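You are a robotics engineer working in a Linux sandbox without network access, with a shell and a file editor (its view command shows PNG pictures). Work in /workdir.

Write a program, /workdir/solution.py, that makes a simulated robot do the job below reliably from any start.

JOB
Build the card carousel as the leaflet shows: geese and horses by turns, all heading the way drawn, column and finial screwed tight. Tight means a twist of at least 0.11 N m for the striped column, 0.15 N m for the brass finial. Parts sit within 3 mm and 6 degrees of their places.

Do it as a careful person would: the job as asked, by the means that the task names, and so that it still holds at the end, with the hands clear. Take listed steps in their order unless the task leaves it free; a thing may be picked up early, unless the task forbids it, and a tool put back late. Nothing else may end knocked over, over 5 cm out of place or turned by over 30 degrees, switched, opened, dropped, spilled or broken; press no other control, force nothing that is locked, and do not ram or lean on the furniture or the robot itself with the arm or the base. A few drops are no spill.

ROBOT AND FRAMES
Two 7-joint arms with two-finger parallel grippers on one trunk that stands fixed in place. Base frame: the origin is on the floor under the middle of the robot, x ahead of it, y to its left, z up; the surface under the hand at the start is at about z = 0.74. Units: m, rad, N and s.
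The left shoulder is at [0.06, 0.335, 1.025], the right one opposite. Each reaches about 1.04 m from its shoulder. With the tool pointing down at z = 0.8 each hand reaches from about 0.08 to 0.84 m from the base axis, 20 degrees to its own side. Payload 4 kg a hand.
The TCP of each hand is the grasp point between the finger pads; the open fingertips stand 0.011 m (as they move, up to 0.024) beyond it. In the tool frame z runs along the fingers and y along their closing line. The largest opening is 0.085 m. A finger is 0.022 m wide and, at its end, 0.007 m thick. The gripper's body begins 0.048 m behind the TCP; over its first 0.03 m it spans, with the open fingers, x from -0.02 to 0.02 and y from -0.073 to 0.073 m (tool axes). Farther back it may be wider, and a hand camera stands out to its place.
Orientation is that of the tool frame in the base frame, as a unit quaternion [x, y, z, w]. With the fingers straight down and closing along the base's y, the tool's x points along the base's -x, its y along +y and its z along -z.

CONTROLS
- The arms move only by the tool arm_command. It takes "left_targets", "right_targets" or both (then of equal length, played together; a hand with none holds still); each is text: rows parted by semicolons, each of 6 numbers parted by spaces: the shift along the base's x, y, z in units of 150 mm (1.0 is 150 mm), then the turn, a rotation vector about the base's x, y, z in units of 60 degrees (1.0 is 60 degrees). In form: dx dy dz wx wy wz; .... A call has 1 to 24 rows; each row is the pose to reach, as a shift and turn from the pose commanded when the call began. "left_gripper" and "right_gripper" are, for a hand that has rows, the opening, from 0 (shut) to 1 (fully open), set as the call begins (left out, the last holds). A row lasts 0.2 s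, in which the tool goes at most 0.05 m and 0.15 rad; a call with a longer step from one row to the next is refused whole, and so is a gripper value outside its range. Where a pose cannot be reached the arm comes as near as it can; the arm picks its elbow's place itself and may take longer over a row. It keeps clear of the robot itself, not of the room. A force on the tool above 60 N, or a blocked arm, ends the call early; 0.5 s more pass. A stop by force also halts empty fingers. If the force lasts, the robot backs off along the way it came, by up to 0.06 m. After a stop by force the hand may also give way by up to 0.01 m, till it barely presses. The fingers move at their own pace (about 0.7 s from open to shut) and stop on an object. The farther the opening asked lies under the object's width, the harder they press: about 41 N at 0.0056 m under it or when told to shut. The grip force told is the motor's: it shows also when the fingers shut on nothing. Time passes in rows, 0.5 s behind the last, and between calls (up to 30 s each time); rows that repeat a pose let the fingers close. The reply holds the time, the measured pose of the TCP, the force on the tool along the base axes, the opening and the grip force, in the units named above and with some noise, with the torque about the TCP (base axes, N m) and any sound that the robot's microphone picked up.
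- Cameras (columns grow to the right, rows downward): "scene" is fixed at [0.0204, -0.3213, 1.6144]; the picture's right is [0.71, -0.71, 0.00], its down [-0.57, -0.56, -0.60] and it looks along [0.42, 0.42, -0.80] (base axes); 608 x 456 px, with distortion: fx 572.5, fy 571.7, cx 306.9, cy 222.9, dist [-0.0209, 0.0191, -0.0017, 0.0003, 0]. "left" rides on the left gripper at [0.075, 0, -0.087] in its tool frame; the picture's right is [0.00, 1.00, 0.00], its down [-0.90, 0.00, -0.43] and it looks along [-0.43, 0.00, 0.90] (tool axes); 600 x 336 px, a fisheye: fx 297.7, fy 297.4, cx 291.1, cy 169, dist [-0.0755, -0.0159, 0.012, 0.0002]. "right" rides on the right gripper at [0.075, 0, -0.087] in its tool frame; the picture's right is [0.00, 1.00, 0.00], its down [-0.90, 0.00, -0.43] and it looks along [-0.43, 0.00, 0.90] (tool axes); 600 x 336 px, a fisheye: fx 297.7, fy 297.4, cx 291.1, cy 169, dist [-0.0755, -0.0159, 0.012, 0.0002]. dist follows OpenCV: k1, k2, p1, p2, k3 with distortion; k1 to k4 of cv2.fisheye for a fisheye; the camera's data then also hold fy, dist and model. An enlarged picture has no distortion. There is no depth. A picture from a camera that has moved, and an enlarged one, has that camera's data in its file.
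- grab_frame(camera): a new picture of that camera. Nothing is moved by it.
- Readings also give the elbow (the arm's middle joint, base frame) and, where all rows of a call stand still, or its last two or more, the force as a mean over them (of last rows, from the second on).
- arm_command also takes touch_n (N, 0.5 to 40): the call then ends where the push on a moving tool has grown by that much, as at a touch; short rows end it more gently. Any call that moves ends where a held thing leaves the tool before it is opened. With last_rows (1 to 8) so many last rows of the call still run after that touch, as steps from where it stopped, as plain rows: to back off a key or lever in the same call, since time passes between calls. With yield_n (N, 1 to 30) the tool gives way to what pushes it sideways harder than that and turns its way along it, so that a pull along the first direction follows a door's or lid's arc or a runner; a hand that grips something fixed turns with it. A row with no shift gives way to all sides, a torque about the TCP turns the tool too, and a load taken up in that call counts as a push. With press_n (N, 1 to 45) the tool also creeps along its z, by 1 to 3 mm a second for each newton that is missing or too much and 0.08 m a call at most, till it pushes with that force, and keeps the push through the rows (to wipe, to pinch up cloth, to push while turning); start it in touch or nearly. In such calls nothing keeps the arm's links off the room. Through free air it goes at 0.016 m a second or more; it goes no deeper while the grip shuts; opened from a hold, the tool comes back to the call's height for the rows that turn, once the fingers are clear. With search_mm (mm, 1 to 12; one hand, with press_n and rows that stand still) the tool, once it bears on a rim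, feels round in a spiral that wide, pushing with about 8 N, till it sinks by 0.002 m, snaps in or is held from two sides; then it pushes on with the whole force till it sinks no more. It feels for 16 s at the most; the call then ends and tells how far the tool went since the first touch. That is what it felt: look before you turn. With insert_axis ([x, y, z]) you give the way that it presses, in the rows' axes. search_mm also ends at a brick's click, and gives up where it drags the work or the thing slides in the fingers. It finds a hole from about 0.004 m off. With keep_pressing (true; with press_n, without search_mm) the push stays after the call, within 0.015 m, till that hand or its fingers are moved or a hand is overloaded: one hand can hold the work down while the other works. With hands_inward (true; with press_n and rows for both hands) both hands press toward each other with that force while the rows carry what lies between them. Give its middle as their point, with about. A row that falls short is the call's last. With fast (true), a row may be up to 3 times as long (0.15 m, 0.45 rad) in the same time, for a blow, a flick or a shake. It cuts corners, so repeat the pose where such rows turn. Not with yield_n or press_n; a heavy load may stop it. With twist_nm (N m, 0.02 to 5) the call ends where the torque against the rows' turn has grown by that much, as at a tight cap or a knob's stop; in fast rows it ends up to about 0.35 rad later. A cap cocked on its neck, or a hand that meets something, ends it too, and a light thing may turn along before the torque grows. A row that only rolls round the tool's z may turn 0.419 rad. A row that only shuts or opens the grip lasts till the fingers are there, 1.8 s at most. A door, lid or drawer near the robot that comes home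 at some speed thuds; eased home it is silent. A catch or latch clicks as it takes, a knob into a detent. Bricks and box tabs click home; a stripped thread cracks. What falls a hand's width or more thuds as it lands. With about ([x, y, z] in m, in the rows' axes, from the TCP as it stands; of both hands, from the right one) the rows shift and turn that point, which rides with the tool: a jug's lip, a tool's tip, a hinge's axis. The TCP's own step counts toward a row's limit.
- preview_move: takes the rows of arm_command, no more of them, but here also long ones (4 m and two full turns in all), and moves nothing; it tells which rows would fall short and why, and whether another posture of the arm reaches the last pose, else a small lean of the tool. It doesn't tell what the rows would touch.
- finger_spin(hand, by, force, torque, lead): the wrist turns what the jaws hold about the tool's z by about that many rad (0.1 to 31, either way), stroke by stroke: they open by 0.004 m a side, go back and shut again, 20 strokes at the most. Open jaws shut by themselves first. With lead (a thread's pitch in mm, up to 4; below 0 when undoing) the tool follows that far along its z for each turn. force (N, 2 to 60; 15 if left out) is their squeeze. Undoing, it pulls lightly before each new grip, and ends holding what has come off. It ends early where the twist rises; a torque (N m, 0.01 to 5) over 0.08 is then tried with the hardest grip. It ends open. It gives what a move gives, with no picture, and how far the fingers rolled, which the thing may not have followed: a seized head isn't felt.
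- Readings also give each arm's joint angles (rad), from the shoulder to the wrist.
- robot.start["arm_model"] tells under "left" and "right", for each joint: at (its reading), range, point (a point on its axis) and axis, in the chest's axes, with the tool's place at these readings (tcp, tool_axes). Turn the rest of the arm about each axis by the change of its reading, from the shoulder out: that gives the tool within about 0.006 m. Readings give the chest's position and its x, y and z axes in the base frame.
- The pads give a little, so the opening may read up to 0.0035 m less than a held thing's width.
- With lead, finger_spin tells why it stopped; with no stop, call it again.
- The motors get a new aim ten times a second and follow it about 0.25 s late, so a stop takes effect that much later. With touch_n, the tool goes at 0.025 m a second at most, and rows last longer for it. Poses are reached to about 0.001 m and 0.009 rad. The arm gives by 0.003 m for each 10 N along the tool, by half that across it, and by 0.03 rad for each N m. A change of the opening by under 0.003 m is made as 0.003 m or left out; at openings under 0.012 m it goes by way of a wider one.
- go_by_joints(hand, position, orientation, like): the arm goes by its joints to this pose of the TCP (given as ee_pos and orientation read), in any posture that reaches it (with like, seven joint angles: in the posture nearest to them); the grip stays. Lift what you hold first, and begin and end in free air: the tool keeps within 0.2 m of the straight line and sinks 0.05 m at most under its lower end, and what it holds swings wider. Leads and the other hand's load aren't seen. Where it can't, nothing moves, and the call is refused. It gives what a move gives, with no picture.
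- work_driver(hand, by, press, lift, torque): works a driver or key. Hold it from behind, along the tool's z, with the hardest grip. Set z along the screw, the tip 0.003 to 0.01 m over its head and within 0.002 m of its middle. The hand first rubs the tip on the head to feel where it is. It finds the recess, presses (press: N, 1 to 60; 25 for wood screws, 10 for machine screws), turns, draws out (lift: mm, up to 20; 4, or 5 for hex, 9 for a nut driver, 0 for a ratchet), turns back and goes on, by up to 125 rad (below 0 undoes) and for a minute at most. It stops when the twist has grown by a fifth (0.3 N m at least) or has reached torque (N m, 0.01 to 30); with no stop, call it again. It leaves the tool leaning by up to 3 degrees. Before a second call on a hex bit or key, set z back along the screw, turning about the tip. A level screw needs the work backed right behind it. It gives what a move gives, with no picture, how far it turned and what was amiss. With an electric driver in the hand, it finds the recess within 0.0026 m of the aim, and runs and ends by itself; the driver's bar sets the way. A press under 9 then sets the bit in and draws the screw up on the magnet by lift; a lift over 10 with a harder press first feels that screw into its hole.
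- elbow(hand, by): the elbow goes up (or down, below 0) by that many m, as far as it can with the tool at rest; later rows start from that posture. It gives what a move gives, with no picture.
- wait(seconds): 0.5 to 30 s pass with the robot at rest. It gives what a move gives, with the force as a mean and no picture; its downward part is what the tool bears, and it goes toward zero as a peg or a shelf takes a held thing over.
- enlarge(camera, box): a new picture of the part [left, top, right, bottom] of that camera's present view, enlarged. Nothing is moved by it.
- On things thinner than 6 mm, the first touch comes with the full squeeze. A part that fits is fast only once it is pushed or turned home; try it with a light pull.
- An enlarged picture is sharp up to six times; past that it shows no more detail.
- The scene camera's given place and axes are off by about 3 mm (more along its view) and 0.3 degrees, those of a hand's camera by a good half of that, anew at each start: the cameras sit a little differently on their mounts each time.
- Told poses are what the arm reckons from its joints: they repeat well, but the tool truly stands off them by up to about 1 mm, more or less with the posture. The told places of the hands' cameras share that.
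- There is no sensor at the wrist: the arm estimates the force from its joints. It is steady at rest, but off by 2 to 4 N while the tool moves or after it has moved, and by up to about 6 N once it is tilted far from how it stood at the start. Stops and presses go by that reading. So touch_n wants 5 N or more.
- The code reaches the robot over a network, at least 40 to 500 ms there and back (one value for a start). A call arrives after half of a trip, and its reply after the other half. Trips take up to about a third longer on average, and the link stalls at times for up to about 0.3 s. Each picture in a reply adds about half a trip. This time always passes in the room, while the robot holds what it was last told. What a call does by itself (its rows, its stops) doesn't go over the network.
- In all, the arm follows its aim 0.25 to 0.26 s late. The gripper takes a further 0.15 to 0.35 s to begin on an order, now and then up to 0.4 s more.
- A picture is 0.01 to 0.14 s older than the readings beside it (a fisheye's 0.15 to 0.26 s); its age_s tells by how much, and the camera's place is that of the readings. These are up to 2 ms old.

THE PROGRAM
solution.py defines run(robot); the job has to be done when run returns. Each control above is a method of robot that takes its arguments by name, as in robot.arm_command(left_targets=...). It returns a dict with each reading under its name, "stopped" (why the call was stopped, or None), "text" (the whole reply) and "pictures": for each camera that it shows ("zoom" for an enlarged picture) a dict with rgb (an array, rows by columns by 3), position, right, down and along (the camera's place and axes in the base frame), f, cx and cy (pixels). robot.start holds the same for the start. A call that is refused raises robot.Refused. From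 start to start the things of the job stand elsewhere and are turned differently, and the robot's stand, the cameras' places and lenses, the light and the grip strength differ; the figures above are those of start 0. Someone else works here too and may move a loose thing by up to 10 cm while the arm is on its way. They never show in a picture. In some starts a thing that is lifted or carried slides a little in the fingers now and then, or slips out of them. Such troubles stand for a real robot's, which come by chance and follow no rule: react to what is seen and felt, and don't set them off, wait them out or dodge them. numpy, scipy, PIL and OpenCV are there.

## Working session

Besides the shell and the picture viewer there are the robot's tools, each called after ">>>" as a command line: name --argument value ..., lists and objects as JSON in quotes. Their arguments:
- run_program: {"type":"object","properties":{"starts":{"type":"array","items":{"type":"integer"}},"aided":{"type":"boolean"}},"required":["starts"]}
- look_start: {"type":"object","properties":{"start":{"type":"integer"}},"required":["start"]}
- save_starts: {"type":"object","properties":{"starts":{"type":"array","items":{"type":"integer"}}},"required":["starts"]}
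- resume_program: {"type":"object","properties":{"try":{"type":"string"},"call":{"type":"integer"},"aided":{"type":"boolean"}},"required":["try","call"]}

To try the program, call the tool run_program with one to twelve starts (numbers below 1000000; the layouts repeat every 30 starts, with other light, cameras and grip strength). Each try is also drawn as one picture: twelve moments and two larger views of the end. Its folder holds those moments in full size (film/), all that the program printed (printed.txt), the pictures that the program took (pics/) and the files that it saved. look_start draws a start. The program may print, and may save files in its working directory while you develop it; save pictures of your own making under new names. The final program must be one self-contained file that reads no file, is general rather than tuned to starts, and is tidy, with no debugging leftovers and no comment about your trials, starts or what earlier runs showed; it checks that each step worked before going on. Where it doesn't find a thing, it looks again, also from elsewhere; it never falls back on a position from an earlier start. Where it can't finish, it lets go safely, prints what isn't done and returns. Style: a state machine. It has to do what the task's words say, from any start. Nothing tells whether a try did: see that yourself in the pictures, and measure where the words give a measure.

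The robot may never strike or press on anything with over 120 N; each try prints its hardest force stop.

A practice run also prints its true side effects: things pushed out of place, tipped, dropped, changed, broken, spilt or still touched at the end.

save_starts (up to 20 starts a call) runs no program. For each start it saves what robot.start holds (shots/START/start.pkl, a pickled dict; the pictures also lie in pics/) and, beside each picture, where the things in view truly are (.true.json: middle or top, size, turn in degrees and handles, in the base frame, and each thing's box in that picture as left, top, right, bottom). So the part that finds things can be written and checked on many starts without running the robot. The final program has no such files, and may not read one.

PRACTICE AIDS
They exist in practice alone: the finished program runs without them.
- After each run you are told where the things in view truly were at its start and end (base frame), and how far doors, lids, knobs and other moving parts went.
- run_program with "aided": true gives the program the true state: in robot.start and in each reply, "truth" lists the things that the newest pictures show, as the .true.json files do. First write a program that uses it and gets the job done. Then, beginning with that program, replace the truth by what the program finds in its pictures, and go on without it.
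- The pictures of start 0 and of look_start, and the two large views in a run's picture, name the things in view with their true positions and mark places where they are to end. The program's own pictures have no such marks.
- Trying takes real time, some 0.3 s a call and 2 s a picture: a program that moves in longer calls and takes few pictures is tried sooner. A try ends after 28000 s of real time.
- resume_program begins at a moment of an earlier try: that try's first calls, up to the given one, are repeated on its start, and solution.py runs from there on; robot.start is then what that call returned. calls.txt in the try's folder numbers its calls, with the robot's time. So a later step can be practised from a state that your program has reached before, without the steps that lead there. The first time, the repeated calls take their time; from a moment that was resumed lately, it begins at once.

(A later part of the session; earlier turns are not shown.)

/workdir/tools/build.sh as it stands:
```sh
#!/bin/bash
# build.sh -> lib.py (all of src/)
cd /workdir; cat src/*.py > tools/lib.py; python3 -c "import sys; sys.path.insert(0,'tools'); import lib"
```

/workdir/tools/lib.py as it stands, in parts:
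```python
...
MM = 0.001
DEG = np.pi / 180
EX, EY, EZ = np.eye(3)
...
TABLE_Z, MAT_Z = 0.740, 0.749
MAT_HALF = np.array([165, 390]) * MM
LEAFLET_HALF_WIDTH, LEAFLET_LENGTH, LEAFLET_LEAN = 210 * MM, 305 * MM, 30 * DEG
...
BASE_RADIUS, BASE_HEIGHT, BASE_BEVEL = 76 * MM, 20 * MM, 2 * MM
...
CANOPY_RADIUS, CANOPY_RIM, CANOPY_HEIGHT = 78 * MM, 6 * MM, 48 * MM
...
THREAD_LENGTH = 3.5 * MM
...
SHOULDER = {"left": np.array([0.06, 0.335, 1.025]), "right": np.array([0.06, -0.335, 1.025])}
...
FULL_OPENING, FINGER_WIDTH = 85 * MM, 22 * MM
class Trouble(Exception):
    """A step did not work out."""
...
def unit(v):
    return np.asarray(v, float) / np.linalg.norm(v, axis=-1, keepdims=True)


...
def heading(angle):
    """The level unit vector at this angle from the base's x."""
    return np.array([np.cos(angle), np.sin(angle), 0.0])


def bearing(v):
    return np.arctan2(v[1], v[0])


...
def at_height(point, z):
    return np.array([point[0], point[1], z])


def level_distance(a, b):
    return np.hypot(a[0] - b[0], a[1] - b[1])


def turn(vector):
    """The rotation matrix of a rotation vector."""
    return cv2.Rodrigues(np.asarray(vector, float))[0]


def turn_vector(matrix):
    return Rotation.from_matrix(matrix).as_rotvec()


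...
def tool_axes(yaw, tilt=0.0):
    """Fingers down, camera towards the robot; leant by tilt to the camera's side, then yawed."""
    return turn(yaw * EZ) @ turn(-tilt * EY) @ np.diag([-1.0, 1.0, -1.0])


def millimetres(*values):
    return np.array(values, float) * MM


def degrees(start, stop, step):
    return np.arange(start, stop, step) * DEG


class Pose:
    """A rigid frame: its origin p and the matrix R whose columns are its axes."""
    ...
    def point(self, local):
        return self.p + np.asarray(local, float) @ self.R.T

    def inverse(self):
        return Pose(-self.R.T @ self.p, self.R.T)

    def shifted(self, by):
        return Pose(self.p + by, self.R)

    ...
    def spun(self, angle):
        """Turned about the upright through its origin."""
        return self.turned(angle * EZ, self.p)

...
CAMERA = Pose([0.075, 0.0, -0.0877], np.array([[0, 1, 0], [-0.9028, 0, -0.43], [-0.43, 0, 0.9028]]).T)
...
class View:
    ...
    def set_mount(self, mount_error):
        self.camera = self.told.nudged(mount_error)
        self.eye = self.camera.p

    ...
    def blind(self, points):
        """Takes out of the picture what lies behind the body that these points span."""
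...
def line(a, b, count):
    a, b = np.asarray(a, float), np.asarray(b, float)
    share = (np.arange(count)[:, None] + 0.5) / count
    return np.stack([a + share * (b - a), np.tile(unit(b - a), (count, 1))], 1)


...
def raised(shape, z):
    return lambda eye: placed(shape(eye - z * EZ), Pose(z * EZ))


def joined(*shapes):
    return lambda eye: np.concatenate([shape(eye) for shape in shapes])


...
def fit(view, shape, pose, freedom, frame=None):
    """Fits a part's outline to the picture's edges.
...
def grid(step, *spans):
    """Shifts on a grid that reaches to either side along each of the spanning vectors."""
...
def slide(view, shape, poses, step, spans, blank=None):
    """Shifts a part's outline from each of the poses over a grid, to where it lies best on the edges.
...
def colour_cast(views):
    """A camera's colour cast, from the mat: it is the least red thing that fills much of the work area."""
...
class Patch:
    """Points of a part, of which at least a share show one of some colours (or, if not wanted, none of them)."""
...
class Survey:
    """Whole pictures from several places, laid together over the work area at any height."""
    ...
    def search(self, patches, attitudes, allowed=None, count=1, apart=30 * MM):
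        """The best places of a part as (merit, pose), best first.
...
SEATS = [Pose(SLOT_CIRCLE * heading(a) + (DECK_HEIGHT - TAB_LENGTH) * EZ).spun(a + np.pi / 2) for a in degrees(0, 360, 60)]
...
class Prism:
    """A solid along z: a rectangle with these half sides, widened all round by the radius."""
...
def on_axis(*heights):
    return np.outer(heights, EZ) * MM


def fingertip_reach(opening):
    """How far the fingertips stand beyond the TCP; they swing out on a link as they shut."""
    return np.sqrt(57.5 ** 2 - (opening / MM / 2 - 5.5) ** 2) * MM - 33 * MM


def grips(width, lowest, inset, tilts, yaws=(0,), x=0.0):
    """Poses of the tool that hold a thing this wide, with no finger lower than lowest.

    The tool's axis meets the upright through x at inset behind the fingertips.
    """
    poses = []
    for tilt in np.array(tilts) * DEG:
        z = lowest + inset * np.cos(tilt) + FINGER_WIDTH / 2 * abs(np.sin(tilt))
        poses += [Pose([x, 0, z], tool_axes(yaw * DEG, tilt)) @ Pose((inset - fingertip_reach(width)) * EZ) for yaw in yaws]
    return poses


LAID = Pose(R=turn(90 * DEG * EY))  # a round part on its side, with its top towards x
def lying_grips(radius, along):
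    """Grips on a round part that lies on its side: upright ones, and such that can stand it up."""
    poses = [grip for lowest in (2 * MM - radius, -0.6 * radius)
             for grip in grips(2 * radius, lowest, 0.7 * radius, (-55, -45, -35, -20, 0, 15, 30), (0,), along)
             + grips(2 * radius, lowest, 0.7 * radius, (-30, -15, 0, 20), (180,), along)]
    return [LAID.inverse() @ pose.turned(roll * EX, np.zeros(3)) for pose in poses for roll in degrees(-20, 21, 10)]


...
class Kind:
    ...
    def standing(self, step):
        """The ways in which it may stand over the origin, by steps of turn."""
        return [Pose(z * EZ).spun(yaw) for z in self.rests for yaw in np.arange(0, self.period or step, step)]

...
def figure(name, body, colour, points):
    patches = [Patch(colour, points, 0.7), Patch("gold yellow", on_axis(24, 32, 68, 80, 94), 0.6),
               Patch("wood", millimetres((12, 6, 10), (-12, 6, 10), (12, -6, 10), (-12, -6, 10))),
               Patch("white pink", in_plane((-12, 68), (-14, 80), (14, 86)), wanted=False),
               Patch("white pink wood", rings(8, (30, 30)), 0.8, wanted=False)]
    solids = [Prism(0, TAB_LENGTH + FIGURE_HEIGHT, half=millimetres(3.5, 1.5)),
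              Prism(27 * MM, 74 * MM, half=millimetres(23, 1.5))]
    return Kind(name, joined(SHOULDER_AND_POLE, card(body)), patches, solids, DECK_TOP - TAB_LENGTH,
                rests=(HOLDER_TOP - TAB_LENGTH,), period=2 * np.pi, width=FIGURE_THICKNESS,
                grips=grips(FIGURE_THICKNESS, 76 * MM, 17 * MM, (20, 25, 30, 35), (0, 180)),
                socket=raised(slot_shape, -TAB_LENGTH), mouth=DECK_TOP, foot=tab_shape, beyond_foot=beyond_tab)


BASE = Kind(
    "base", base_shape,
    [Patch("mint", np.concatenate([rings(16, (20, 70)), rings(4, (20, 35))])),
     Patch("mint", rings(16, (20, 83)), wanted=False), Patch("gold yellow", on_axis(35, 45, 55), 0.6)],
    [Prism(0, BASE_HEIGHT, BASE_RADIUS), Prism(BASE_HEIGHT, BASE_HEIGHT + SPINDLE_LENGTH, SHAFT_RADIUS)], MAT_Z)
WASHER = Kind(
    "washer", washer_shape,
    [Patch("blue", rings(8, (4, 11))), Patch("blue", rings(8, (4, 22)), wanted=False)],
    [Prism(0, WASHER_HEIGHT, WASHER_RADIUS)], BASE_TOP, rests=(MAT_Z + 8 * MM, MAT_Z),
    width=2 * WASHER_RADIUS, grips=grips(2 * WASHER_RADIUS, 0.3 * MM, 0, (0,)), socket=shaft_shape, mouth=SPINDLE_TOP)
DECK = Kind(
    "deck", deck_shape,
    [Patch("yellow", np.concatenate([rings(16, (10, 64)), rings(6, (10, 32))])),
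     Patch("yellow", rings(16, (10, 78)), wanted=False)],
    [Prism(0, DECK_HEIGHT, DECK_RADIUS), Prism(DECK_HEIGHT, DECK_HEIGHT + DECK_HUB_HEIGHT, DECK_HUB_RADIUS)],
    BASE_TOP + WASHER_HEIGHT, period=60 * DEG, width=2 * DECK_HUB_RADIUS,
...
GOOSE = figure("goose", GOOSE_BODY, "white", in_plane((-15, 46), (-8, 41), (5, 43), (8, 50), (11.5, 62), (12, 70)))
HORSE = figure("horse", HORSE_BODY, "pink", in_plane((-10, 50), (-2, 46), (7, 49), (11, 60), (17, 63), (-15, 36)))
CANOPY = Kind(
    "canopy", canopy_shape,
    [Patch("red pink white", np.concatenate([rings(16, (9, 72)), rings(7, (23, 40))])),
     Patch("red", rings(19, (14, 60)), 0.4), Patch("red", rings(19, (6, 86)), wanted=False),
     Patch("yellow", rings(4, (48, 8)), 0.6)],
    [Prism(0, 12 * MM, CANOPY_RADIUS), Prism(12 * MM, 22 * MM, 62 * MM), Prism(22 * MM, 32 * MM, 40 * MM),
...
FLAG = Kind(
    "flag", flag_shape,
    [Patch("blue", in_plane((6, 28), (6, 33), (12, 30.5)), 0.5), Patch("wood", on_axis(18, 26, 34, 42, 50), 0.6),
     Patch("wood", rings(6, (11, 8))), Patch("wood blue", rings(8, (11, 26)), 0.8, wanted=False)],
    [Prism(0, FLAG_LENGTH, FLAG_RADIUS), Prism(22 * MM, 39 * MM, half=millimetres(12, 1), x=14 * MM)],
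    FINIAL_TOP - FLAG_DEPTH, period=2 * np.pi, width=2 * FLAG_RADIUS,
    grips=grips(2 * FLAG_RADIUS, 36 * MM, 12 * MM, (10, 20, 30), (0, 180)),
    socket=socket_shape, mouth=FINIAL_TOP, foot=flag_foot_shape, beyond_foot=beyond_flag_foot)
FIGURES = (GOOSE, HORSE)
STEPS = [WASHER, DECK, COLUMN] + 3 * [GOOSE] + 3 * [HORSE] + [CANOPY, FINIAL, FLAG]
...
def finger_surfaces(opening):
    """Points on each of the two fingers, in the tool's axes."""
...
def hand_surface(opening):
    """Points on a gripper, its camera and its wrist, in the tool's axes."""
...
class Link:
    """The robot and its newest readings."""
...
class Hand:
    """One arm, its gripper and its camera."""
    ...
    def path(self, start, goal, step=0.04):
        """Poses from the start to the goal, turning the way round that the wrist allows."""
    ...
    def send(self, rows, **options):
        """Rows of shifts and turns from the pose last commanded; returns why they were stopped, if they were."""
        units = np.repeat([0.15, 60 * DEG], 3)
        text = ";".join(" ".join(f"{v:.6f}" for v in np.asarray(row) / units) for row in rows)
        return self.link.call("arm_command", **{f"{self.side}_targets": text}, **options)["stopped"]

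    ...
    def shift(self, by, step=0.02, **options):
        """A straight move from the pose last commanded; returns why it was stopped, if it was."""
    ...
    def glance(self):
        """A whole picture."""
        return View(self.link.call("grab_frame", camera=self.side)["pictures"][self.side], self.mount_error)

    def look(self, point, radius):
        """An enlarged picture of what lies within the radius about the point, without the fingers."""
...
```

```bash
cd /workdir && python3 - <<'E'
p='src/25_kinds.py'; s=open(p).read()
s=s.replace("def grips(width, lowest, inset, tilts, yaws=(0,), x=0.0):","def grips(width, lowest, inset, tilts, yaws=range(0, 360, 15), x=0.0):")
open(p,'w').write(s)
E
cat > src/35_room.py <<'E'


# ---------------------------------------------------------------- the room

def on_sheet(*places):
    """Points of the leaflet, from millimetres to the right of its middle and up from its foot."""
    return np.array([(up * np.sin(LEAFLET_LEAN), -right, up * np.cos(LEAFLET_LEAN)) for right, up in places]) * MM


def sectors(first):
    """Points in every other sector of the striped disc that the leaflet shows."""
    return on_sheet(*[(127 + 24 * np.cos(a), 50 + 24 * np.sin(a)) for a in degrees(first, 360, 60)])


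def mat_border(margin):
    """Points along the mat's long sides and along its ends, outside it by the margin."""
    x, y = MAT_HALF + margin
    return (np.concatenate([line((s * x, -y, 0), (s * x, y, 0), 10)[:, 0] for s in (-1, 1)]),
            np.concatenate([line((-x, s * y, 0), (x, s * y, 0), 6)[:, 0] for s in (-1, 1)]))


MAT_PATCHES = ([Patch("green", points, 0.9) for points in mat_border(-6 * MM)]
               + [Patch("green", points, wanted=False) for points in mat_border(6 * MM)])
LEAFLET_PATCHES = [Patch("red", sectors(15), 0.8), Patch("white wood", sectors(45), 0.8),
                   Patch("red pink", on_sheet((-24, 59), (51, 152)), 0.6),
                   Patch("yellow green", on_sheet((-24, 30), (-151, 115), (-50, 115), (51, 115)), 0.7),
                   Patch("white wood", on_sheet(*[(right, up) for right in (-195, -108, 30, 190) for up in (16, 90)]))]
LEAFLET = Prism(0, LEAFLET_LENGTH, half=(30 * MM, LEAFLET_HALF_WIDTH), x=30 * MM)
HOLDER = Prism(0, 13 * MM, 11 * MM)
BESIDE_THE_MAT = [(Pose(side * (MAT_HALF[1] + 0.37) * EY), Prism(0, 0.12, half=(0.4, 0.3))) for side in (-1, 1)]


@dataclass(eq=False)
class Part:
    kind: Kind
    pose: Pose = None  # None while it has not been seen
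    mounted: bool = False

    @property
    def middle(self):
        return self.pose.point(self.kind.middle)

    @property
    def top(self):
        return self.pose.point(self.kind.surface)[:, 2].max()

    @property
    def lying(self):
        return self.pose.lean > 45 * DEG


class Room:
    """Where everything is thought to be."""

    def __init__(self):
        self.parts = [Part(BASE, mounted=True)] + [Part(kind) for kind in STEPS]
        self.mat = self.leaflet = None
        self.carousel = Pose()  # on its axis at z = 0, turned as the deck is
        self.holders = []
        self.false_finds = []

    def mounted(self, *kinds):
        return [part for part in self.parts if part.mounted and (part.kind in kinds or not kinds)]

    def loose(self, kind):
        return [part for part in self.parts if part.kind is kind and not part.mounted]

    def move_carousel(self, pose):
        for part in self.mounted():
            part.pose = pose @ self.carousel.inverse() @ (part.pose or Pose(part.kind.seat * EZ))
        self.carousel = pose

    def on_mat(self, points, margin=0.0):
        return (np.abs(self.mat.inverse().point(points)[..., :2]) < MAT_HALF + margin).all(-1)

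    def over_floor(self, points):
        """The least height of the points above mat and table."""
        return (points[..., 2] - np.where(self.on_mat(points, 4 * MM), MAT_Z, TABLE_Z)).min()

    def gap(self, points, without=()):
        """The least distance of the points from everything that stands on the table."""
        if self.mat is None:
            return np.inf
        solids = [(part.pose, solid) for part in self.parts if part.pose and part not in without
                  for solid in part.kind.solids]
        solids += [(holder, HOLDER) for holder in self.holders] + [(self.mat @ pose, s) for pose, s in BESIDE_THE_MAT]
        solids.append((self.leaflet @ Pose(R=turn(LEAFLET_LEAN * EY)), LEAFLET))
        return min(solid.distance((points - pose.p) @ pose.R).min() for pose, solid in solids)

    def read(self, survey, in_hand):
        """Takes from a survey where the mat, the leaflet, the carousel and the loose parts are."""
        def best(name, patches, attitudes, allowed=None):
            merit, pose = survey.search(patches, attitudes, allowed)[0]
            if merit < 0.05:
                raise Trouble(f"the {name} is not in sight")
            return pose

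        if self.mat is None:
            mat = best("mat", MAT_PATCHES, [Pose(MAT_Z * EZ).spun(a) for a in degrees(-12, 13, 1)])
            self.leaflet = best("leaflet", LEAFLET_PATCHES, [Pose(TABLE_Z * EZ).spun(a) for a in degrees(-20, 21, 1)])
            self.mat = mat
        widest = self.mounted(BASE, DECK, CANOPY)[-1].kind
        axis = best("carousel", widest.patches, [Pose(widest.seat * EZ)], self.on_mat)
        self.move_carousel(Pose(at_height(axis.p, 0), self.carousel.R))
        for kind in dict.fromkeys(STEPS):
            parts = [part for part in self.loose(kind) if part is not in_hand]
            if parts:
                found = survey.search(kind.patches, kind.standing(10 * DEG) + kind.lying(8 * DEG),
                                      lambda points: self.may_lie(kind, points), len(parts))
                for part, (merit, pose) in zip(parts, found):
                    part.pose = pose if merit > 0.01 else None
        if not self.holders:
            self.holders = [Pose(at_height(part.pose.p, MAT_Z)) for part in self.parts
                            if part.pose and part.kind in (WASHER, GOOSE, HORSE, FLAG)]

    def may_lie(self, kind, points):
        """Whether a loose part can be at these points: near the mat, before the leaflet and off the carousel."""
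        on_sheet_plan = self.leaflet.inverse().point(points)
        allowed = (np.abs(self.mat.inverse().point(points)[..., :2]) < MAT_HALF + [0.2, 0.06]).all(-1)
        allowed &= (on_sheet_plan[..., 0] < 0) | (np.abs(on_sheet_plan[..., 1]) > LEAFLET_HALF_WIDTH)
        taken = [(self.carousel.p, BASE_RADIUS)] + [(p, 12 * MM) for other, p in self.false_finds if other is kind]
        for middle, radius in taken:
            allowed &= np.linalg.norm(points[..., :2] - middle[:2], axis=-1) > radius
        return allowed

    def carousel_shape(self):
        """The outlines of the round parts mounted last, in the carousel's frame."""
        stack = [part.kind for part in self.mounted() if part.kind not in FIGURES]
        shown = {stack[-1]} | {[kind for kind in stack if kind in (BASE, DECK, CANOPY)][-1]}
        return joined(*[raised(kind.shape, kind.seat) for kind in stack if kind in shown])

    def seats(self, kind):
        """The places in the carousel for the next part of this kind, each with a cost."""
        if kind not in FIGURES:
            on_axis_at = Pose(at_height(self.carousel.p, kind.seat))
            return [(0.1 * abs(a) if kind is FLAG else 0.0, on_axis_at.spun(self.mat.yaw - np.pi / 2 + a))
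                    for a in degrees(-180, 180, 15)]
        seats = [self.carousel.shifted(DECK.seat * EZ) @ seat for seat in SEATS]
        taken = {int(np.argmin([level_distance(seat.p, part.pose.p) for seat in seats])): part.kind
                 for part in self.mounted(*FIGURES)}
        return [(0.0, seat) for k, seat in enumerate(seats) if k not in taken
                and all((other is kind) == ((k - j) % 2 == 0) for j, other in taken.items())]

    def free_spots(self, part, room):
        """Points on the mat with this much room round them, the nearest to the carousel first."""
        spots = [p for p in self.mat.point(grid(30 * MM, 0.12 * EX, 0.33 * EY))
                 if self.gap(p + on_axis(5, 40), [part]) > room]
        return sorted(spots, key=lambda p: level_distance(p, self.carousel.p))
E
cat > src/40_plan.py <<'E'


# ---------------------------------------------------------------- plans

def cheapest(options, further_cost):
    """Of options (cost, ...), the one whose cost plus its further cost is least; None if none is possible."""
    least, choice = np.inf, None
    for cost, *option in sorted(options, key=lambda option: option[0]):
        if cost >= least:
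            break
        cost += further_cost(*option)
        if cost < least:
            least, choice = cost, (cost, *option)
    return choice


def tightness(gap, least, easy):
    """The cost of passing something at this distance."""
    return np.inf if gap < least else 2 * max(0.0, (easy - gap) / (easy - least)) ** 2


def turn_between(a, b):
    return np.arccos(np.clip(((a.R * b.R).sum((-1, -2)) - 1) / 2, -1, 1))


def detour(hand, pose):
    return 0.5 * np.linalg.norm(pose.p - hand.pose.p, axis=-1) + 0.04 * turn_between(pose, hand.pose)


def opening_for(kind):
    return kind.width + (14 * MM if kind.width < 10 * MM else 12 * MM)


@dataclass
class Load:
    """A part in a hand."""
    hand: Hand
    part: Part
    held: Pose    # the part in the tool's frame
    source: Pose  # where it was taken from


class Planner:
    """Chooses hands, grips, places and viewpoints that the arms reach with room to spare."""

    def __init__(self, room):
        self.room = room

    def access(self, part, tool):
        """The cost of bringing an open hand down to a part and away again."""
        points = tool.point(hand_surface(opening_for(part.kind)))
        if self.room.over_floor(points) < 0:
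            return np.inf
        return tightness(min(self.room.gap(points + rise * EZ, [part]) for rise in (0, 0.03, 0.06)), 2 * MM, 14 * MM)

    def place(self, hand, part, held, places):
        """The best of the places (cost, pose) for a part that is held like this, as (cost, pose)."""
        tools = Pose.stack([pose for _, pose in places]) @ held.inverse()
        rise = np.clip(part.kind.mouth + 40 * MM - places[0][1].p[2], 0.1 if part.kind in FIGURES else 0.05, 0.1)
        effort = np.maximum(hand.effort(tools), hand.effort(tools.shifted(rise * EZ)))
        return cheapest([(cost + e, pose) for (cost, pose), e in zip(places, effort)],
                        lambda pose: self.access(part, pose @ held.inverse()))

    def transfer(self, hands, part, places):
        """The best way to take a part to one of the places, as (cost, hand, grip); None if there is none."""
        def further_cost(hand, grip):
            cost = self.access(part, part.pose @ grip)
            place = cost < np.inf and self.place(hand, part, grip.inverse(), places)
            return cost + place[0] if place else np.inf

        choices = part.kind.lying_grips if part.lying else part.kind.grips
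        tools = Pose.stack([part.pose @ grip for grip in choices])
        options = []
        for hand in hands:
            costs = np.maximum(hand.effort(tools), hand.effort(tools.shifted(0.08 * EZ))) + 0.3 * detour(hand, tools)
            options += [(cost + grip.cost, hand, grip) for cost, grip in zip(costs, choices)]
        return cheapest(options, further_cost) if places else None

    def way_stations(self, hands, part):
        """Places on the mat for a part that cannot go to its seat in one grip: upright, or else laid handily."""
        places = [(0.02 * k, Pose(spot).spun(yaw)) for k, spot in enumerate(self.room.free_spots(part, 45 * MM)[:14])
                  for yaw in degrees(0, 360, 20)]
        if part.lying:
            steep = LAID.inverse() @ Pose(part.kind.middle[2] * EX, tool_axes(0, -45 * DEG))
            for spot in self.room.free_spots(part, part.kind.size + 20 * MM)[:8]:
                for pose in part.kind.lying(30 * DEG, (MAT_Z,)):
                    pose = pose.shifted(at_height(spot, 0))
                    places.append((2.5 + min(hand.effort(pose @ steep) for hand in hands), pose))
        return places

    def viewpoint(self, hands, target, size, part=None, yaws=degrees(0, 360, 15), tilts=(-15, 0, 12, 25)):
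        """The best hand and pose from which to look at the target point, as (cost, hand, pose)."""
        def further_cost(hand, pose):
            sight_line = line((pose @ CAMERA).p, target, 24)[:-2, 0]
            in_the_way = part and self.room.gap(sight_line, [part]) < 8 * MM
            return (tightness(self.room.gap(pose.point(hand_surface(hand.width))), 15 * MM, 30 * MM)
                    + (1.0 if in_the_way else 0.0))

        sight = CAMERA.R @ unit([0, -0.14, 1])
        poses = [Pose(target, tool_axes(yaw, tilt * DEG)) @ Pose(-CAMERA.p - (size + 0.16 + farther) * sight)
                 for yaw in yaws for tilt in tilts for farther in (0, 0.05)]
        stacked = Pose.stack(poses)
        costs = 2 * np.linalg.norm(stacked.p - target, axis=1)
        if part and part.kind.period == 2 * np.pi:
            costs += 4 * np.maximum(0, 0.6 - np.abs((stacked.R @ sight) @ part.pose.R[:, 1]))
        return cheapest([(cost, hand, pose) for hand in hands
                         for cost, pose in zip(costs + hand.effort(stacked) + detour(hand, stacked), poses)], further_cost)

    def sighting(self, load, axes, target):
        """A pose with these axes from which the target point is seen past the load."""
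        ahead, aside = (0.03, 0.45) if load.part.kind.radius > 40 * MM else (-0.12, 0.25)
        points = self.hand_and_load(load.hand, load)
        options = []
        for sight in unit([(ahead, aside, 1), (ahead, -aside, 1)]):
            for distance in np.arange(0.13, 0.36, 0.015):
                pose = Pose(target, axes) @ Pose(-CAMERA.p - distance * sight)
                options.append((load.hand.effort(pose) + 6 * distance + 0.3 * detour(load.hand, pose), pose))
        return cheapest(options, lambda pose: tightness(self.room.gap(pose.point(points), [load.part]), 18 * MM, 25 * MM))

    @staticmethod
    def hand_and_load(hand, load):
        points = hand_surface(hand.width)
        return np.concatenate([points, load.held.point(load.part.kind.surface)]) if load and load.hand is hand else points

    def route(self, hand, load, goal):
        """Up, across and down to the goal, as low as is clear."""
        start, points = hand.pose, self.hand_and_load(hand, load)
        for rise in np.arange(0, 0.3, 0.02):
            first, last = (Pose(at_height(p.p, max(p.p[2], min(start.p[2], goal.p[2]) + rise)), p.R) for p in (start, goal))
            if all(self.room.gap(pose.point(points), [load.part] if load else []) > 14 * MM
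                   and pose.point(points)[:, 2].min() > MAT_Z + 10 * MM for pose in hand.path(first, last, 0.02)):
                legs = [start, first, last, goal]
                return [b for a, b in zip(legs, legs[1:]) if b is last or np.linalg.norm(b.p - a.p) > 1e-4]
        raise Trouble(f"no clear way for the {hand.side} hand")
E
cat > src/50_job.py <<'E'


# ---------------------------------------------------------------- the job

class State(Enum):
    SURVEY = auto()
    CALIBRATE = auto()
    PICK = auto()
    RELAY = auto()
    MOUNT = auto()
    SCREW = auto()
    CHECK = auto()
    RECOVER = auto()
    FINISH = auto()
    DONE = auto()


SURVEY_STATIONS = [(0.42, 0.17, 0), (0.42, 0.17, -25), (0.58, 0.17, -30), (0.50, 0.36, -25)]  # x, |y|, tilt
PROBES = millimetres((0, 0), (1.8, 0), (-1.8, 0), (0, 1.3), (0, -1.3), (3.5, 0), (-3.5, 0), (1.8, 1.8), (-1.8, -1.8),
                     (1.8, -1.8), (-1.8, 1.8))
HOVER = 25 * MM
STROKE = 200 * DEG
TROUBLES_PER_STEP = 6


class Job:
    def __init__(self, robot):
        self.link = Link(robot)
        self.hands = [Hand(self.link, side) for side in ("left", "right")]
        self.room = Room()
        self.planner = Planner(self.room)
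        self.calibrated = False
        self.surveys = 0
        self.step = 0
        self.part = None  # the part of this step, once it is chosen
        self.load = None
        self.troubles = Counter()
        self.state = State.SURVEY

    def run(self):
        while self.state is not State.DONE:
            try:
                self.state = getattr(self, self.state.name.lower())()
            except Trouble as trouble:
                print(f"{self.state.name}, step {self.step + 1}: {trouble}")
                self.troubles[self.step] += 1
                self.state = State.RECOVER if self.troubles[self.step] < TROUBLES_PER_STEP else State.FINISH

    # ------------------------------------------------------------ states

    def survey(self):
        """Looks over the whole table."""
        self.views = self.overlook()
        self.read_views()
        return State.CALIBRATE if not self.calibrated else self.pending()

    def calibrate(self):
        """Looks at the base from all sides, to learn how each camera sits on its hand."""
        base = self.room.parts[0]
        for hand in self.hands:
            views, poses = [], []
            around = bearing(base.pose.p - SHOULDER[hand.side]) + hand.sense * degrees(40, 321, 56)
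            for yaw, tilts in zip(around, 3 * [(0, -15), (25, 12, 0)]):
                choice = self.planner.viewpoint([hand], base.pose.point(BASE_HEIGHT * EZ), 0.05,
                                                yaws=yaw + degrees(-20, 21, 10), tilts=tilts)
                if choice:
                    self.travel(hand, choice[2])
                    views.append(hand.look(base.pose.point(BASE_HEIGHT * EZ), BASE_RADIUS + 12 * MM))
                    pose = slide(views[-1], base_shape, [base.pose], MM, millimetres((9, 0, 0), (0, 9, 0), (0, 0, 3)))
                    poses.append(fit(views[-1], base_shape, pose, [3 * MM] * 3 + [0.3 * DEG] * 2 + [0])[0])
            if len(views) < 3:
                raise Trouble(f"the {hand.side} hand cannot look at the base from enough sides")
            self.room.move_carousel(Pose(at_height(hand.calibrate(views, base_shape, poses, MAT_Z).p, 0)))
        self.calibrated = True
        self.room.mat, self.room.holders = None, []
        self.read_views()
        return State.PICK

    def pick(self):
        """Finds the next part, and takes it with a grip that also suits its seat."""
        kind = STEPS[self.step]
        seen = [part for part in self.room.loose(kind) if part.pose]
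        if not seen:
            raise Trouble(f"no loose {kind.name} is in sight")
        part = self.part = min(seen, key=lambda part: level_distance(part.pose.p, self.room.carousel.p))
        self.observe(part)
        direct = not part.lying and self.planner.transfer(self.hands, part, self.room.seats(kind))
        plan = direct or self.planner.transfer(self.hands, part, self.planner.way_stations(self.hands, part))
        if not plan:
            raise Trouble(f"no hand can get at the {kind.name}")
        _, hand, grip = plan
        self.reach_for(hand, part, grip)
        self.take_hold(hand, kind)
        self.load = Load(hand, part, self.felt(hand, part), part.pose)
        self.rise(hand, HOVER, 4 * MM)
        return State.MOUNT if direct else State.RELAY

    def relay(self):
        """Sets the part down on the mat so that the next grip is a better one."""
        self.set_down(self.choose_place(self.planner.way_stations(self.hands, self.part)))
        return State.PICK

    def mount(self):
        """Puts the part in the hand onto the carousel."""
        hand, part, kind = self.load.hand, self.part, self.part.kind
        seat = self.choose_place(self.room.seats(kind))
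        seat = self.sight(seat)
        above = (kind.mouth - kind.seat + HOVER) * EZ
        self.travel(hand, seat.shifted(above) @ self.load.held.inverse())
        seat = self.measure_load(seat)
        rest = kind.seat + (THREAD_LENGTH if kind.twist else 0.0)
        for along, across in PROBES:
            self.line_up(seat @ Pose([along, across, kind.mouth - kind.seat]))
            if self.lower_to(rest):
                part.pose, part.mounted = Pose(at_height(seat.p, rest), seat.R), True
                self.let_go()
                return State.SCREW if kind.twist else State.CHECK
            self.rise(hand, kind.mouth + 8 * MM - self.load_pose().p[2], 3 * MM)
        raise Trouble(f"the {kind.name} does not go into its seat")

    def screw(self):
        """Turns the part clockwise, stroke by stroke, until it resists. Pressing on it keeps the base from turning."""
        part, kind = self.part, self.part.kind

        def effort(hand, grip):
            stroke = [(part.pose @ grip).turned(-angle * EZ, part.pose.p) for angle in np.linspace(0, STROKE, 9)]
            return hand.effort(Pose.stack(stroke + [stroke[0].shifted(0.08 * EZ)])).max()

        choice = cheapest([(0.0, hand, grip) for hand in self.hands for grip in kind.grips], effort)
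        if not choice:
            raise Trouble(f"no hand can turn the {kind.name}")
        _, hand, grip = choice
        self.reach_for(hand, part, grip)
        stops = 0
        for _ in range(16):
            self.take_hold(hand, kind)
            start = hand.pose
            stopped = hand.roll(-STROKE, 0.15, press_n=9, twist_nm=kind.twist)
            turned = (start.yaw - hand.pose.yaw + 10 * DEG) % (2 * np.pi) - 10 * DEG
            hand.grip(opening_for(kind))
            stops = stops + 1 if stopped else 0
            if stops >= 2 and turned < 45 * DEG:
                part.pose = Pose(at_height(part.pose.p, kind.seat), part.pose.R)
                self.clear_of(hand, part)
                return State.CHECK
            hand.roll(turned, 0.4)
            hand.move(Pose(at_height(start.p, max(hand.pose.p[2], start.p[2] - 1.5 * MM)), start.R))
        raise Trouble(f"the {kind.name} does not get tight")

    def check(self):
        """Looks whether the part sits in its place."""
        part, kind = self.part, self.part.kind
        hand = self.go_and_see(part)
        self.locate_carousel(hand.look(at_height(self.room.carousel.p, self.carousel_top()), CANOPY_RADIUS + 15 * MM))
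        due = part.pose
        view = hand.look(part.middle, kind.size + 8 * MM)
        pose = slide(view, kind.shape, [due], 0.7 * MM, millimetres((2, 0, 0), (0, 2, 0), (0, 0, 4)))
        pose, support = fit(view, kind.shape, pose, [MM, MM, 2 * MM, DEG, DEG, 2 * DEG if kind.period else 0])
        if support < 0.35 or np.linalg.norm(pose.p - due.p) > 3 * MM or pose.lean > 6 * DEG:
            raise Trouble(f"the {kind.name} does not sit in its place")
        self.step, self.part = self.step + 1, None
        return State.PICK if self.step < len(STEPS) else State.FINISH

    def recover(self):
        """Frees the hands and looks at everything anew."""
        if self.load and not self.holds(self.load.hand, self.load.part.kind):
            self.load = None
        for hand in self.hands:
            if not (self.load and self.load.hand is hand) and hand.pose.p[2] < 1.0:
                hand.grip(max(hand.width, opening_for(STEPS[self.step])))
            self.rise(hand, min(0.1, 1.05 - hand.pose.p[2]))
        return State.SURVEY

    def finish(self):
        """Gives back what is still held, clears the hands and tells what is not done."""
        for action in (lambda: self.load and self.set_down(self.load.source), *(lambda h=h: self.park(h) for h in self.hands)):
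            try:
                action()
            except Trouble as trouble:
                print(f"while clearing the hands: {trouble}")
        undone = [kind.name for kind in STEPS[self.step:]]
        print("Not done: " + ", ".join(undone) if undone else "The carousel is built.")
        return State.DONE

    def pending(self):
        """The state in which the present step goes on."""
        if self.load:
            return State.RELAY if self.load.source.lean > 45 * DEG else State.MOUNT
        if self.part and self.part.mounted:
            return State.SCREW if self.part.kind.twist else State.CHECK
        return State.PICK

    # ------------------------------------------------------------ moving

    def park(self, hand):
        if np.linalg.norm(hand.pose.p - hand.rest.p) > 10 * MM:
            for pose in self.planner.route(hand, self.load, hand.rest):
                hand.move(pose)

    def travel(self, hand, goal):
        self.park(self.hands[hand is self.hands[0]])
        for pose in self.planner.route(hand, self.load, goal):
            hand.move(pose)

    @staticmethod
    def rise(hand, height, step=0.02):
        stopped = height > 0 and hand.shift(height * EZ, step)
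        if stopped:
            raise Trouble(f"the {hand.side} hand was stopped on its way up: {stopped}")

    def clear_of(self, hand, part):
        self.rise(hand, part.top + HOVER - hand.pose.point(hand_surface(hand.width))[:, 2].min(), 0.012)

    def reach_for(self, hand, part, grip):
        """Brings the open fingers round the part, after a last look from above."""
        opening = opening_for(part.kind)
        lowest = (part.pose @ grip).point(finger_surfaces(opening)[0])[:, 2].min()
        self.travel(hand, (part.pose @ grip).shifted((part.top + HOVER - lowest) * EZ))
        hand.grip(opening)
        self.measure(hand.look(part.middle, part.kind.size + 12 * MM), part, [part.pose], 5 * MM)
        goal = part.pose @ grip
        hand.move(goal.shifted((part.top + 6 * MM - lowest) * EZ))
        if hand.shift(goal.p - hand.pose.p, 4 * MM, touch_n=10):
            raise Trouble(f"the fingers met something on their way down to the {part.kind.name}")

    @staticmethod
    def holds(hand, kind):
        return max(kind.width - 4 * MM, 1.5 * MM) < hand.width < kind.width + 3 * MM

    def take_hold(self, hand, kind):
        hand.grip(kind.width - 7 * MM)
        if not self.holds(hand, kind):
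            raise Trouble(f"the fingers did not close on the {kind.name}")

    @staticmethod
    def felt(hand, part):
        """The part in the tool's frame, once the fingers have drawn it into their middle."""
        held = hand.pose.inverse() @ part.pose
        return held.shifted(-held.p[1] * EY) if not part.lying else held

    def load_pose(self):
        return self.load.hand.pose @ self.load.held

    def choose_place(self, places):
        choice = places and self.planner.place(self.load.hand, self.part, self.load.held, places)
        if not choice:
            raise Trouble(f"the hand can reach no place for the {self.part.kind.name}")
        return choice[1]

    def line_up(self, mouth):
        """Brings the load's foot down to just above this pose, correcting its way as it goes."""
        hand = self.load.hand
        for _ in range(7):
            foot = hand.glance().tool @ self.load.held
            off, height = at_height(mouth.p - foot.p, 0), foot.p[2] - mouth.p[2]
            if height < 4.5 * MM and np.linalg.norm(off) < 0.5 * MM:
                return
            askew = turn_vector(mouth.R @ foot.R.T)
            askew = askew if np.linalg.norm(askew) > 0.7 * DEG else np.zeros(3)
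            move = off + ((2.5 if 4.5 * MM < height < 12 * MM else 8) * MM - height) * EZ
            row = np.append(move - np.cross(askew, foot.p - hand.pose.p), askew)
            if hand.send([row * k / 4 for k in (1, 2, 3, 4, 4)]):
                raise Trouble(f"the {self.part.kind.name} met something above its seat")

    def lower_to(self, z):
        """Lowers the load until it bears on something; tells whether its foot is then at this height."""
        for force in (6, 8):
            self.load.hand.shift((z - 4 * MM - self.load_pose().p[2]) * EZ, MM, touch_n=force)
            if not self.holds(self.load.hand, self.part.kind):
                raise Trouble(f"the {self.part.kind.name} has left the fingers")
            if self.load_pose().p[2] < z + 2 * MM:
                return True
        return False

    def let_go(self):
        hand, part, self.load = self.load.hand, self.load.part, None
        hand.grip(opening_for(part.kind))
        self.clear_of(hand, part)

    def set_down(self, place):
        hand = self.load.hand
        self.travel(hand, place.shifted(HOVER * EZ) @ self.load.held.inverse())
        self.measure_load()
        hand.move(place.shifted(8 * MM * EZ) @ self.load.held.inverse())
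        self.lower_to(place.p[2])
        self.load.part.pose = place
        self.let_go()

    # ------------------------------------------------------------ looking

    def overlook(self):
        """Whole pictures of the table from the free hands; each survey takes them from other places."""
        free = [hand for hand in self.hands if not (self.load and self.load.hand is hand)]
        elsewhere = 0.04 * min(self.surveys, 1) * heading(2.4 * self.surveys)
        self.surveys += 1
        views = []
        for hand in free:
            sides = (hand.sense,) if len(free) == 2 else (hand.sense, -0.5 * hand.sense)
            for x, y, tilt in [(x, side * y, tilt) for side in sides for x, y, tilt in SURVEY_STATIONS]:
                poses = [Pose(elsewhere + [x, y, 1.12], tool_axes(np.pi + a, tilt * DEG)) @ Pose(-CAMERA.p)
                         for a in degrees(-60, 61, 15)]
                choice = cheapest([(0.01 * abs(k - 4) ** 2, pose) for k, pose in enumerate(poses)], hand.effort)
                if choice:
                    hand.width < FULL_OPENING - 3 * MM and hand.grip(FULL_OPENING)
                    self.travel(hand, choice[1])
                    views.append((hand, hand.glance()))
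        return views

    def read_views(self):
        casts = {hand: colour_cast([view for other, view in self.views if other is hand]) for hand in dict(self.views)}
        for hand, view in self.views:
            view.set_mount(hand.mount_error)
        survey = Survey([view for _, view in self.views], [casts[hand] for hand, _ in self.views])
        self.room.read(survey, self.load and self.load.part)

    def go_and_see(self, part):
        """Brings a hand to where it has a good view of the part."""
        choice = self.planner.viewpoint(self.hands, part.middle, part.kind.size, part)
        if not choice:
            raise Trouble(f"no hand can look at the {part.kind.name}")
        _, hand, pose = choice
        self.travel(hand, pose)
        return hand

    def observe(self, part):
        """Measures a part that the survey has spotted."""
        kind, middle = part.kind, at_height(part.middle, 0)
        view = self.go_and_see(part).look(part.middle, kind.size + 20 * MM)
        attitudes = kind.lying(4 * DEG, (MAT_Z, TABLE_Z)) if part.lying else kind.standing(kind.period / 45 or 1)
        self.measure(view, part, [pose.shifted(middle) for pose in attitudes], 10 * MM)

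    def measure(self, view, part, guesses, span):
        """Fits a part to the picture, within the span about one of the guesses."""
        kind = part.kind
        pose = slide(view, kind.shape, guesses, span / 7, (span * EX, span * EY))
        middle = pose.point(kind.middle)
        if part.lying:
            frame, freedom = Pose(middle).spun(bearing(pose.R[:, 2])), [3 * MM] * 3 + [0, 4 * DEG, 4 * DEG]
        else:
            lean = 1.5 * DEG if kind is FLAG else 0.0
            frame, freedom = Pose(pose.p), [3 * MM, 3 * MM, 0.3 * MM, lean, lean, 4 * DEG if kind.period else 0]
        pose, support = fit(view, kind.shape, pose, freedom, frame)
        if support < 0.45:
            raise Trouble(f"the {kind.name} is not where it was seen")
        part.pose = pose

    def carousel_top(self):
        return self.room.mounted(BASE, DECK, CANOPY)[-1].middle[2]

    def locate_carousel(self, view):
        """Measures where the carousel stands and how its deck is turned."""
        shape, pose = self.room.carousel_shape(), self.room.carousel
        slots_shown = self.room.mounted(DECK) and not self.room.mounted(CANOPY)
        pose = slide(view, shape, [pose], MM, (9 * MM * EX, 9 * MM * EY))
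        if slots_shown:
            pose = slide(view, shape, [pose.spun(a) for a in degrees(-29, 30, 1)], MM, (MM * EX, MM * EY))
        pose, support = fit(view, shape, pose, [2 * MM, 2 * MM, 0, 0, 0, 2 * DEG if slots_shown else 0])
        if support < 0.25:
            raise Trouble("the carousel is not where it was seen")
        self.room.move_carousel(pose)

    def sight(self, seat):
        """Looks past the load at the carousel; returns where the seat is now."""
        hand, kind, before = self.load.hand, self.part.kind, self.room.carousel
        mouth = at_height(before.p, kind.mouth)
        choice = self.planner.sighting(self.load, (seat @ self.load.held.inverse()).R, mouth)
        if not choice:
            raise Trouble(f"the carousel cannot be seen past the {kind.name}")
        self.travel(hand, choice[1])
        self.locate_carousel(self.look_past_load(mouth, CANOPY_RADIUS + 15 * MM))
        if kind in FIGURES:
            return self.room.carousel @ before.inverse() @ seat
        seat = seat.shifted(self.room.carousel.p - before.p)
        return self.measure_mouth(self.look_past_load(at_height(seat.p, kind.mouth), 20 * MM), seat)

    def look_past_load(self, point, radius):
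        view = self.load.hand.look(point, radius)
        view.blind((view.tool @ self.load.held).point(self.part.kind.surface))
        return view

    def measure_mouth(self, view, seat):
        """Corrects the seat by the shaft's tip, hole or slot that the load must meet."""
        kind = self.part.kind
        mouth = Pose(at_height(seat.p, kind.mouth), seat.R)
        guess = slide(view, kind.socket, [mouth], 0.4 * MM, (1.6 * MM * EX, 1.6 * MM * EY))
        pose, support = fit(view, kind.socket, guess, [MM, MM, 0, 0, 0, 0])
        return seat.shifted(pose.p - mouth.p) if support > 0.5 else seat

    def measure_load(self, seat=None):
        """Measures how the load sits in the fingers; returns the seat, corrected if it is seen as well."""
        hand, kind = self.load.hand, self.part.kind
        if kind.foot and seat:
            view = hand.look(self.load_pose().p - 8 * MM * EZ, 25 * MM)
            seat = self.measure_mouth(view, seat)
            guess = view.tool @ self.load.held
            along, across = guess.R[:, 0], guess.R[:, 1]
            pose = slide(view, kind.foot, [guess], 0.25 * MM, (6 * MM * along, 2.5 * MM * across), kind.beyond_foot)
            pose, support = fit(view, kind.foot, pose, [0.5 * MM, 0.5 * MM, 0, 0, 0, 0], pose)
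        else:
            view = hand.look(self.load_pose().point(kind.middle), kind.size + 10 * MM)
            x, _, z = view.tool.R.T
            pose = slide(view, kind.shape, [view.tool @ self.load.held], MM, (4 * MM * x, 8 * MM * z))
            pose, support = fit(view, kind.shape, pose, [3 * MM, 0.4 * MM, MM, 0.3 * DEG, 2 * DEG, 0], view.tool)
        if support < 0.3:
            raise Trouble(f"the {kind.name} is not seen in the fingers")
        self.load.held = view.tool.inverse() @ pose
        return seat


def run(robot):
    Job(robot).run()
E
python3 - <<'E'
p='/workdir/src/40_plan.py'; s=open(p).read()
s=s.replace("options += [(cost + grip.cost, hand, grip) for cost, grip in zip(costs, choices)]","options += [(cost + dislike, hand, grip) for cost, (dislike, grip) in zip(costs, choices)]")
s=s.replace("tools = Pose.stack([part.pose @ grip for grip in choices])","tools = Pose.stack([part.pose @ grip for _, grip in choices])")
open(p,'w').write(s)
p='/workdir/src/25_kinds.py'; s=open(p).read()
s=s.replace('''    """Poses of the tool that hold a thing this wide, with no finger lower than lowest.

    The tool's axis meets the upright through x at inset behind the fingertips.
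    """
    poses = []
    for tilt in np.array(tilts) * DEG:
        z = lowest + inset * np.cos(tilt) + FINGER_WIDTH / 2 * abs(np.sin(tilt))
        poses += [Pose([x, 0, z], tool_axes(yaw * DEG, tilt)) @ Pose((inset - fingertip_reach(width)) * EZ) for yaw in yaws]
    return poses
''','''    """Poses of the tool that hold a thing this wide with no finger lower than lowest, as (cost, pose).

    The tool's axis meets the upright through x at inset behind the fingertips. The first tilt is liked best.
    """
    choices = []
    for tilt in np.array(tilts) * DEG:
        z = lowest + inset * np.cos(tilt) + FINGER_WIDTH / 2 * abs(np.sin(tilt))
        back = Pose((inset - fingertip_reach(width)) * EZ)
        choices += [(0.7 * abs(tilt - tilts[0] * DEG), Pose([x, 0, z], tool_axes(yaw * DEG, tilt)) @ back) for yaw in yaws]
    return choices
''')
s=s.replace('''    poses = [grip for lowest in (2 * MM - radius, -0.6 * radius)
             for grip in grips(2 * radius, lowest, 0.7 * radius, (-55, -45, -35, -20, 0, 15, 30), (0,), along)
             + grips(2 * radius, lowest, 0.7 * radius, (-30, -15, 0, 20), (180,), along)]
    return [LAID.inverse() @ pose.turned(roll * EX, np.zeros(3)) for pose in poses for roll in degrees(-20, 21, 10)]
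''','''    return [(0.3 * cost + shallow + 1.5 * abs(roll), LAID.inverse() @ pose.turned(roll * EX, np.zeros(3)))
            for shallow, lowest in ((0, 2 * MM - radius), (0.3, -0.6 * radius))
            for yaw, tilts in ((0, (-45, -55, -35, -20, 0, 15, 30)), (180, (0, -30, -15, 20)))
            for cost, pose in grips(2 * radius, lowest, 0.7 * radius, tilts, (yaw,), along)
            for roll in degrees(-20, 21, 10)]
''')
s=s.replace("(20, 25, 30, 35), (0, 180)","(30, 20, 25, 35), (0, 180)").replace("(10, 20, 30), (0, 180)","(20, 10, 30), (0, 180)")
open(p,'w').write(s)
p='/workdir/src/50_job.py'; s=open(p).read()
s=s.replace("for hand in self.hands for grip in kind.grips], effort)","for hand in self.hands for _, grip in kind.grips], effort)")
open(p,'w').write(s)
E
cd /workdir; tools/build.sh; wc -l tools/lib.py
```

```text
1673 tools/lib.py
```

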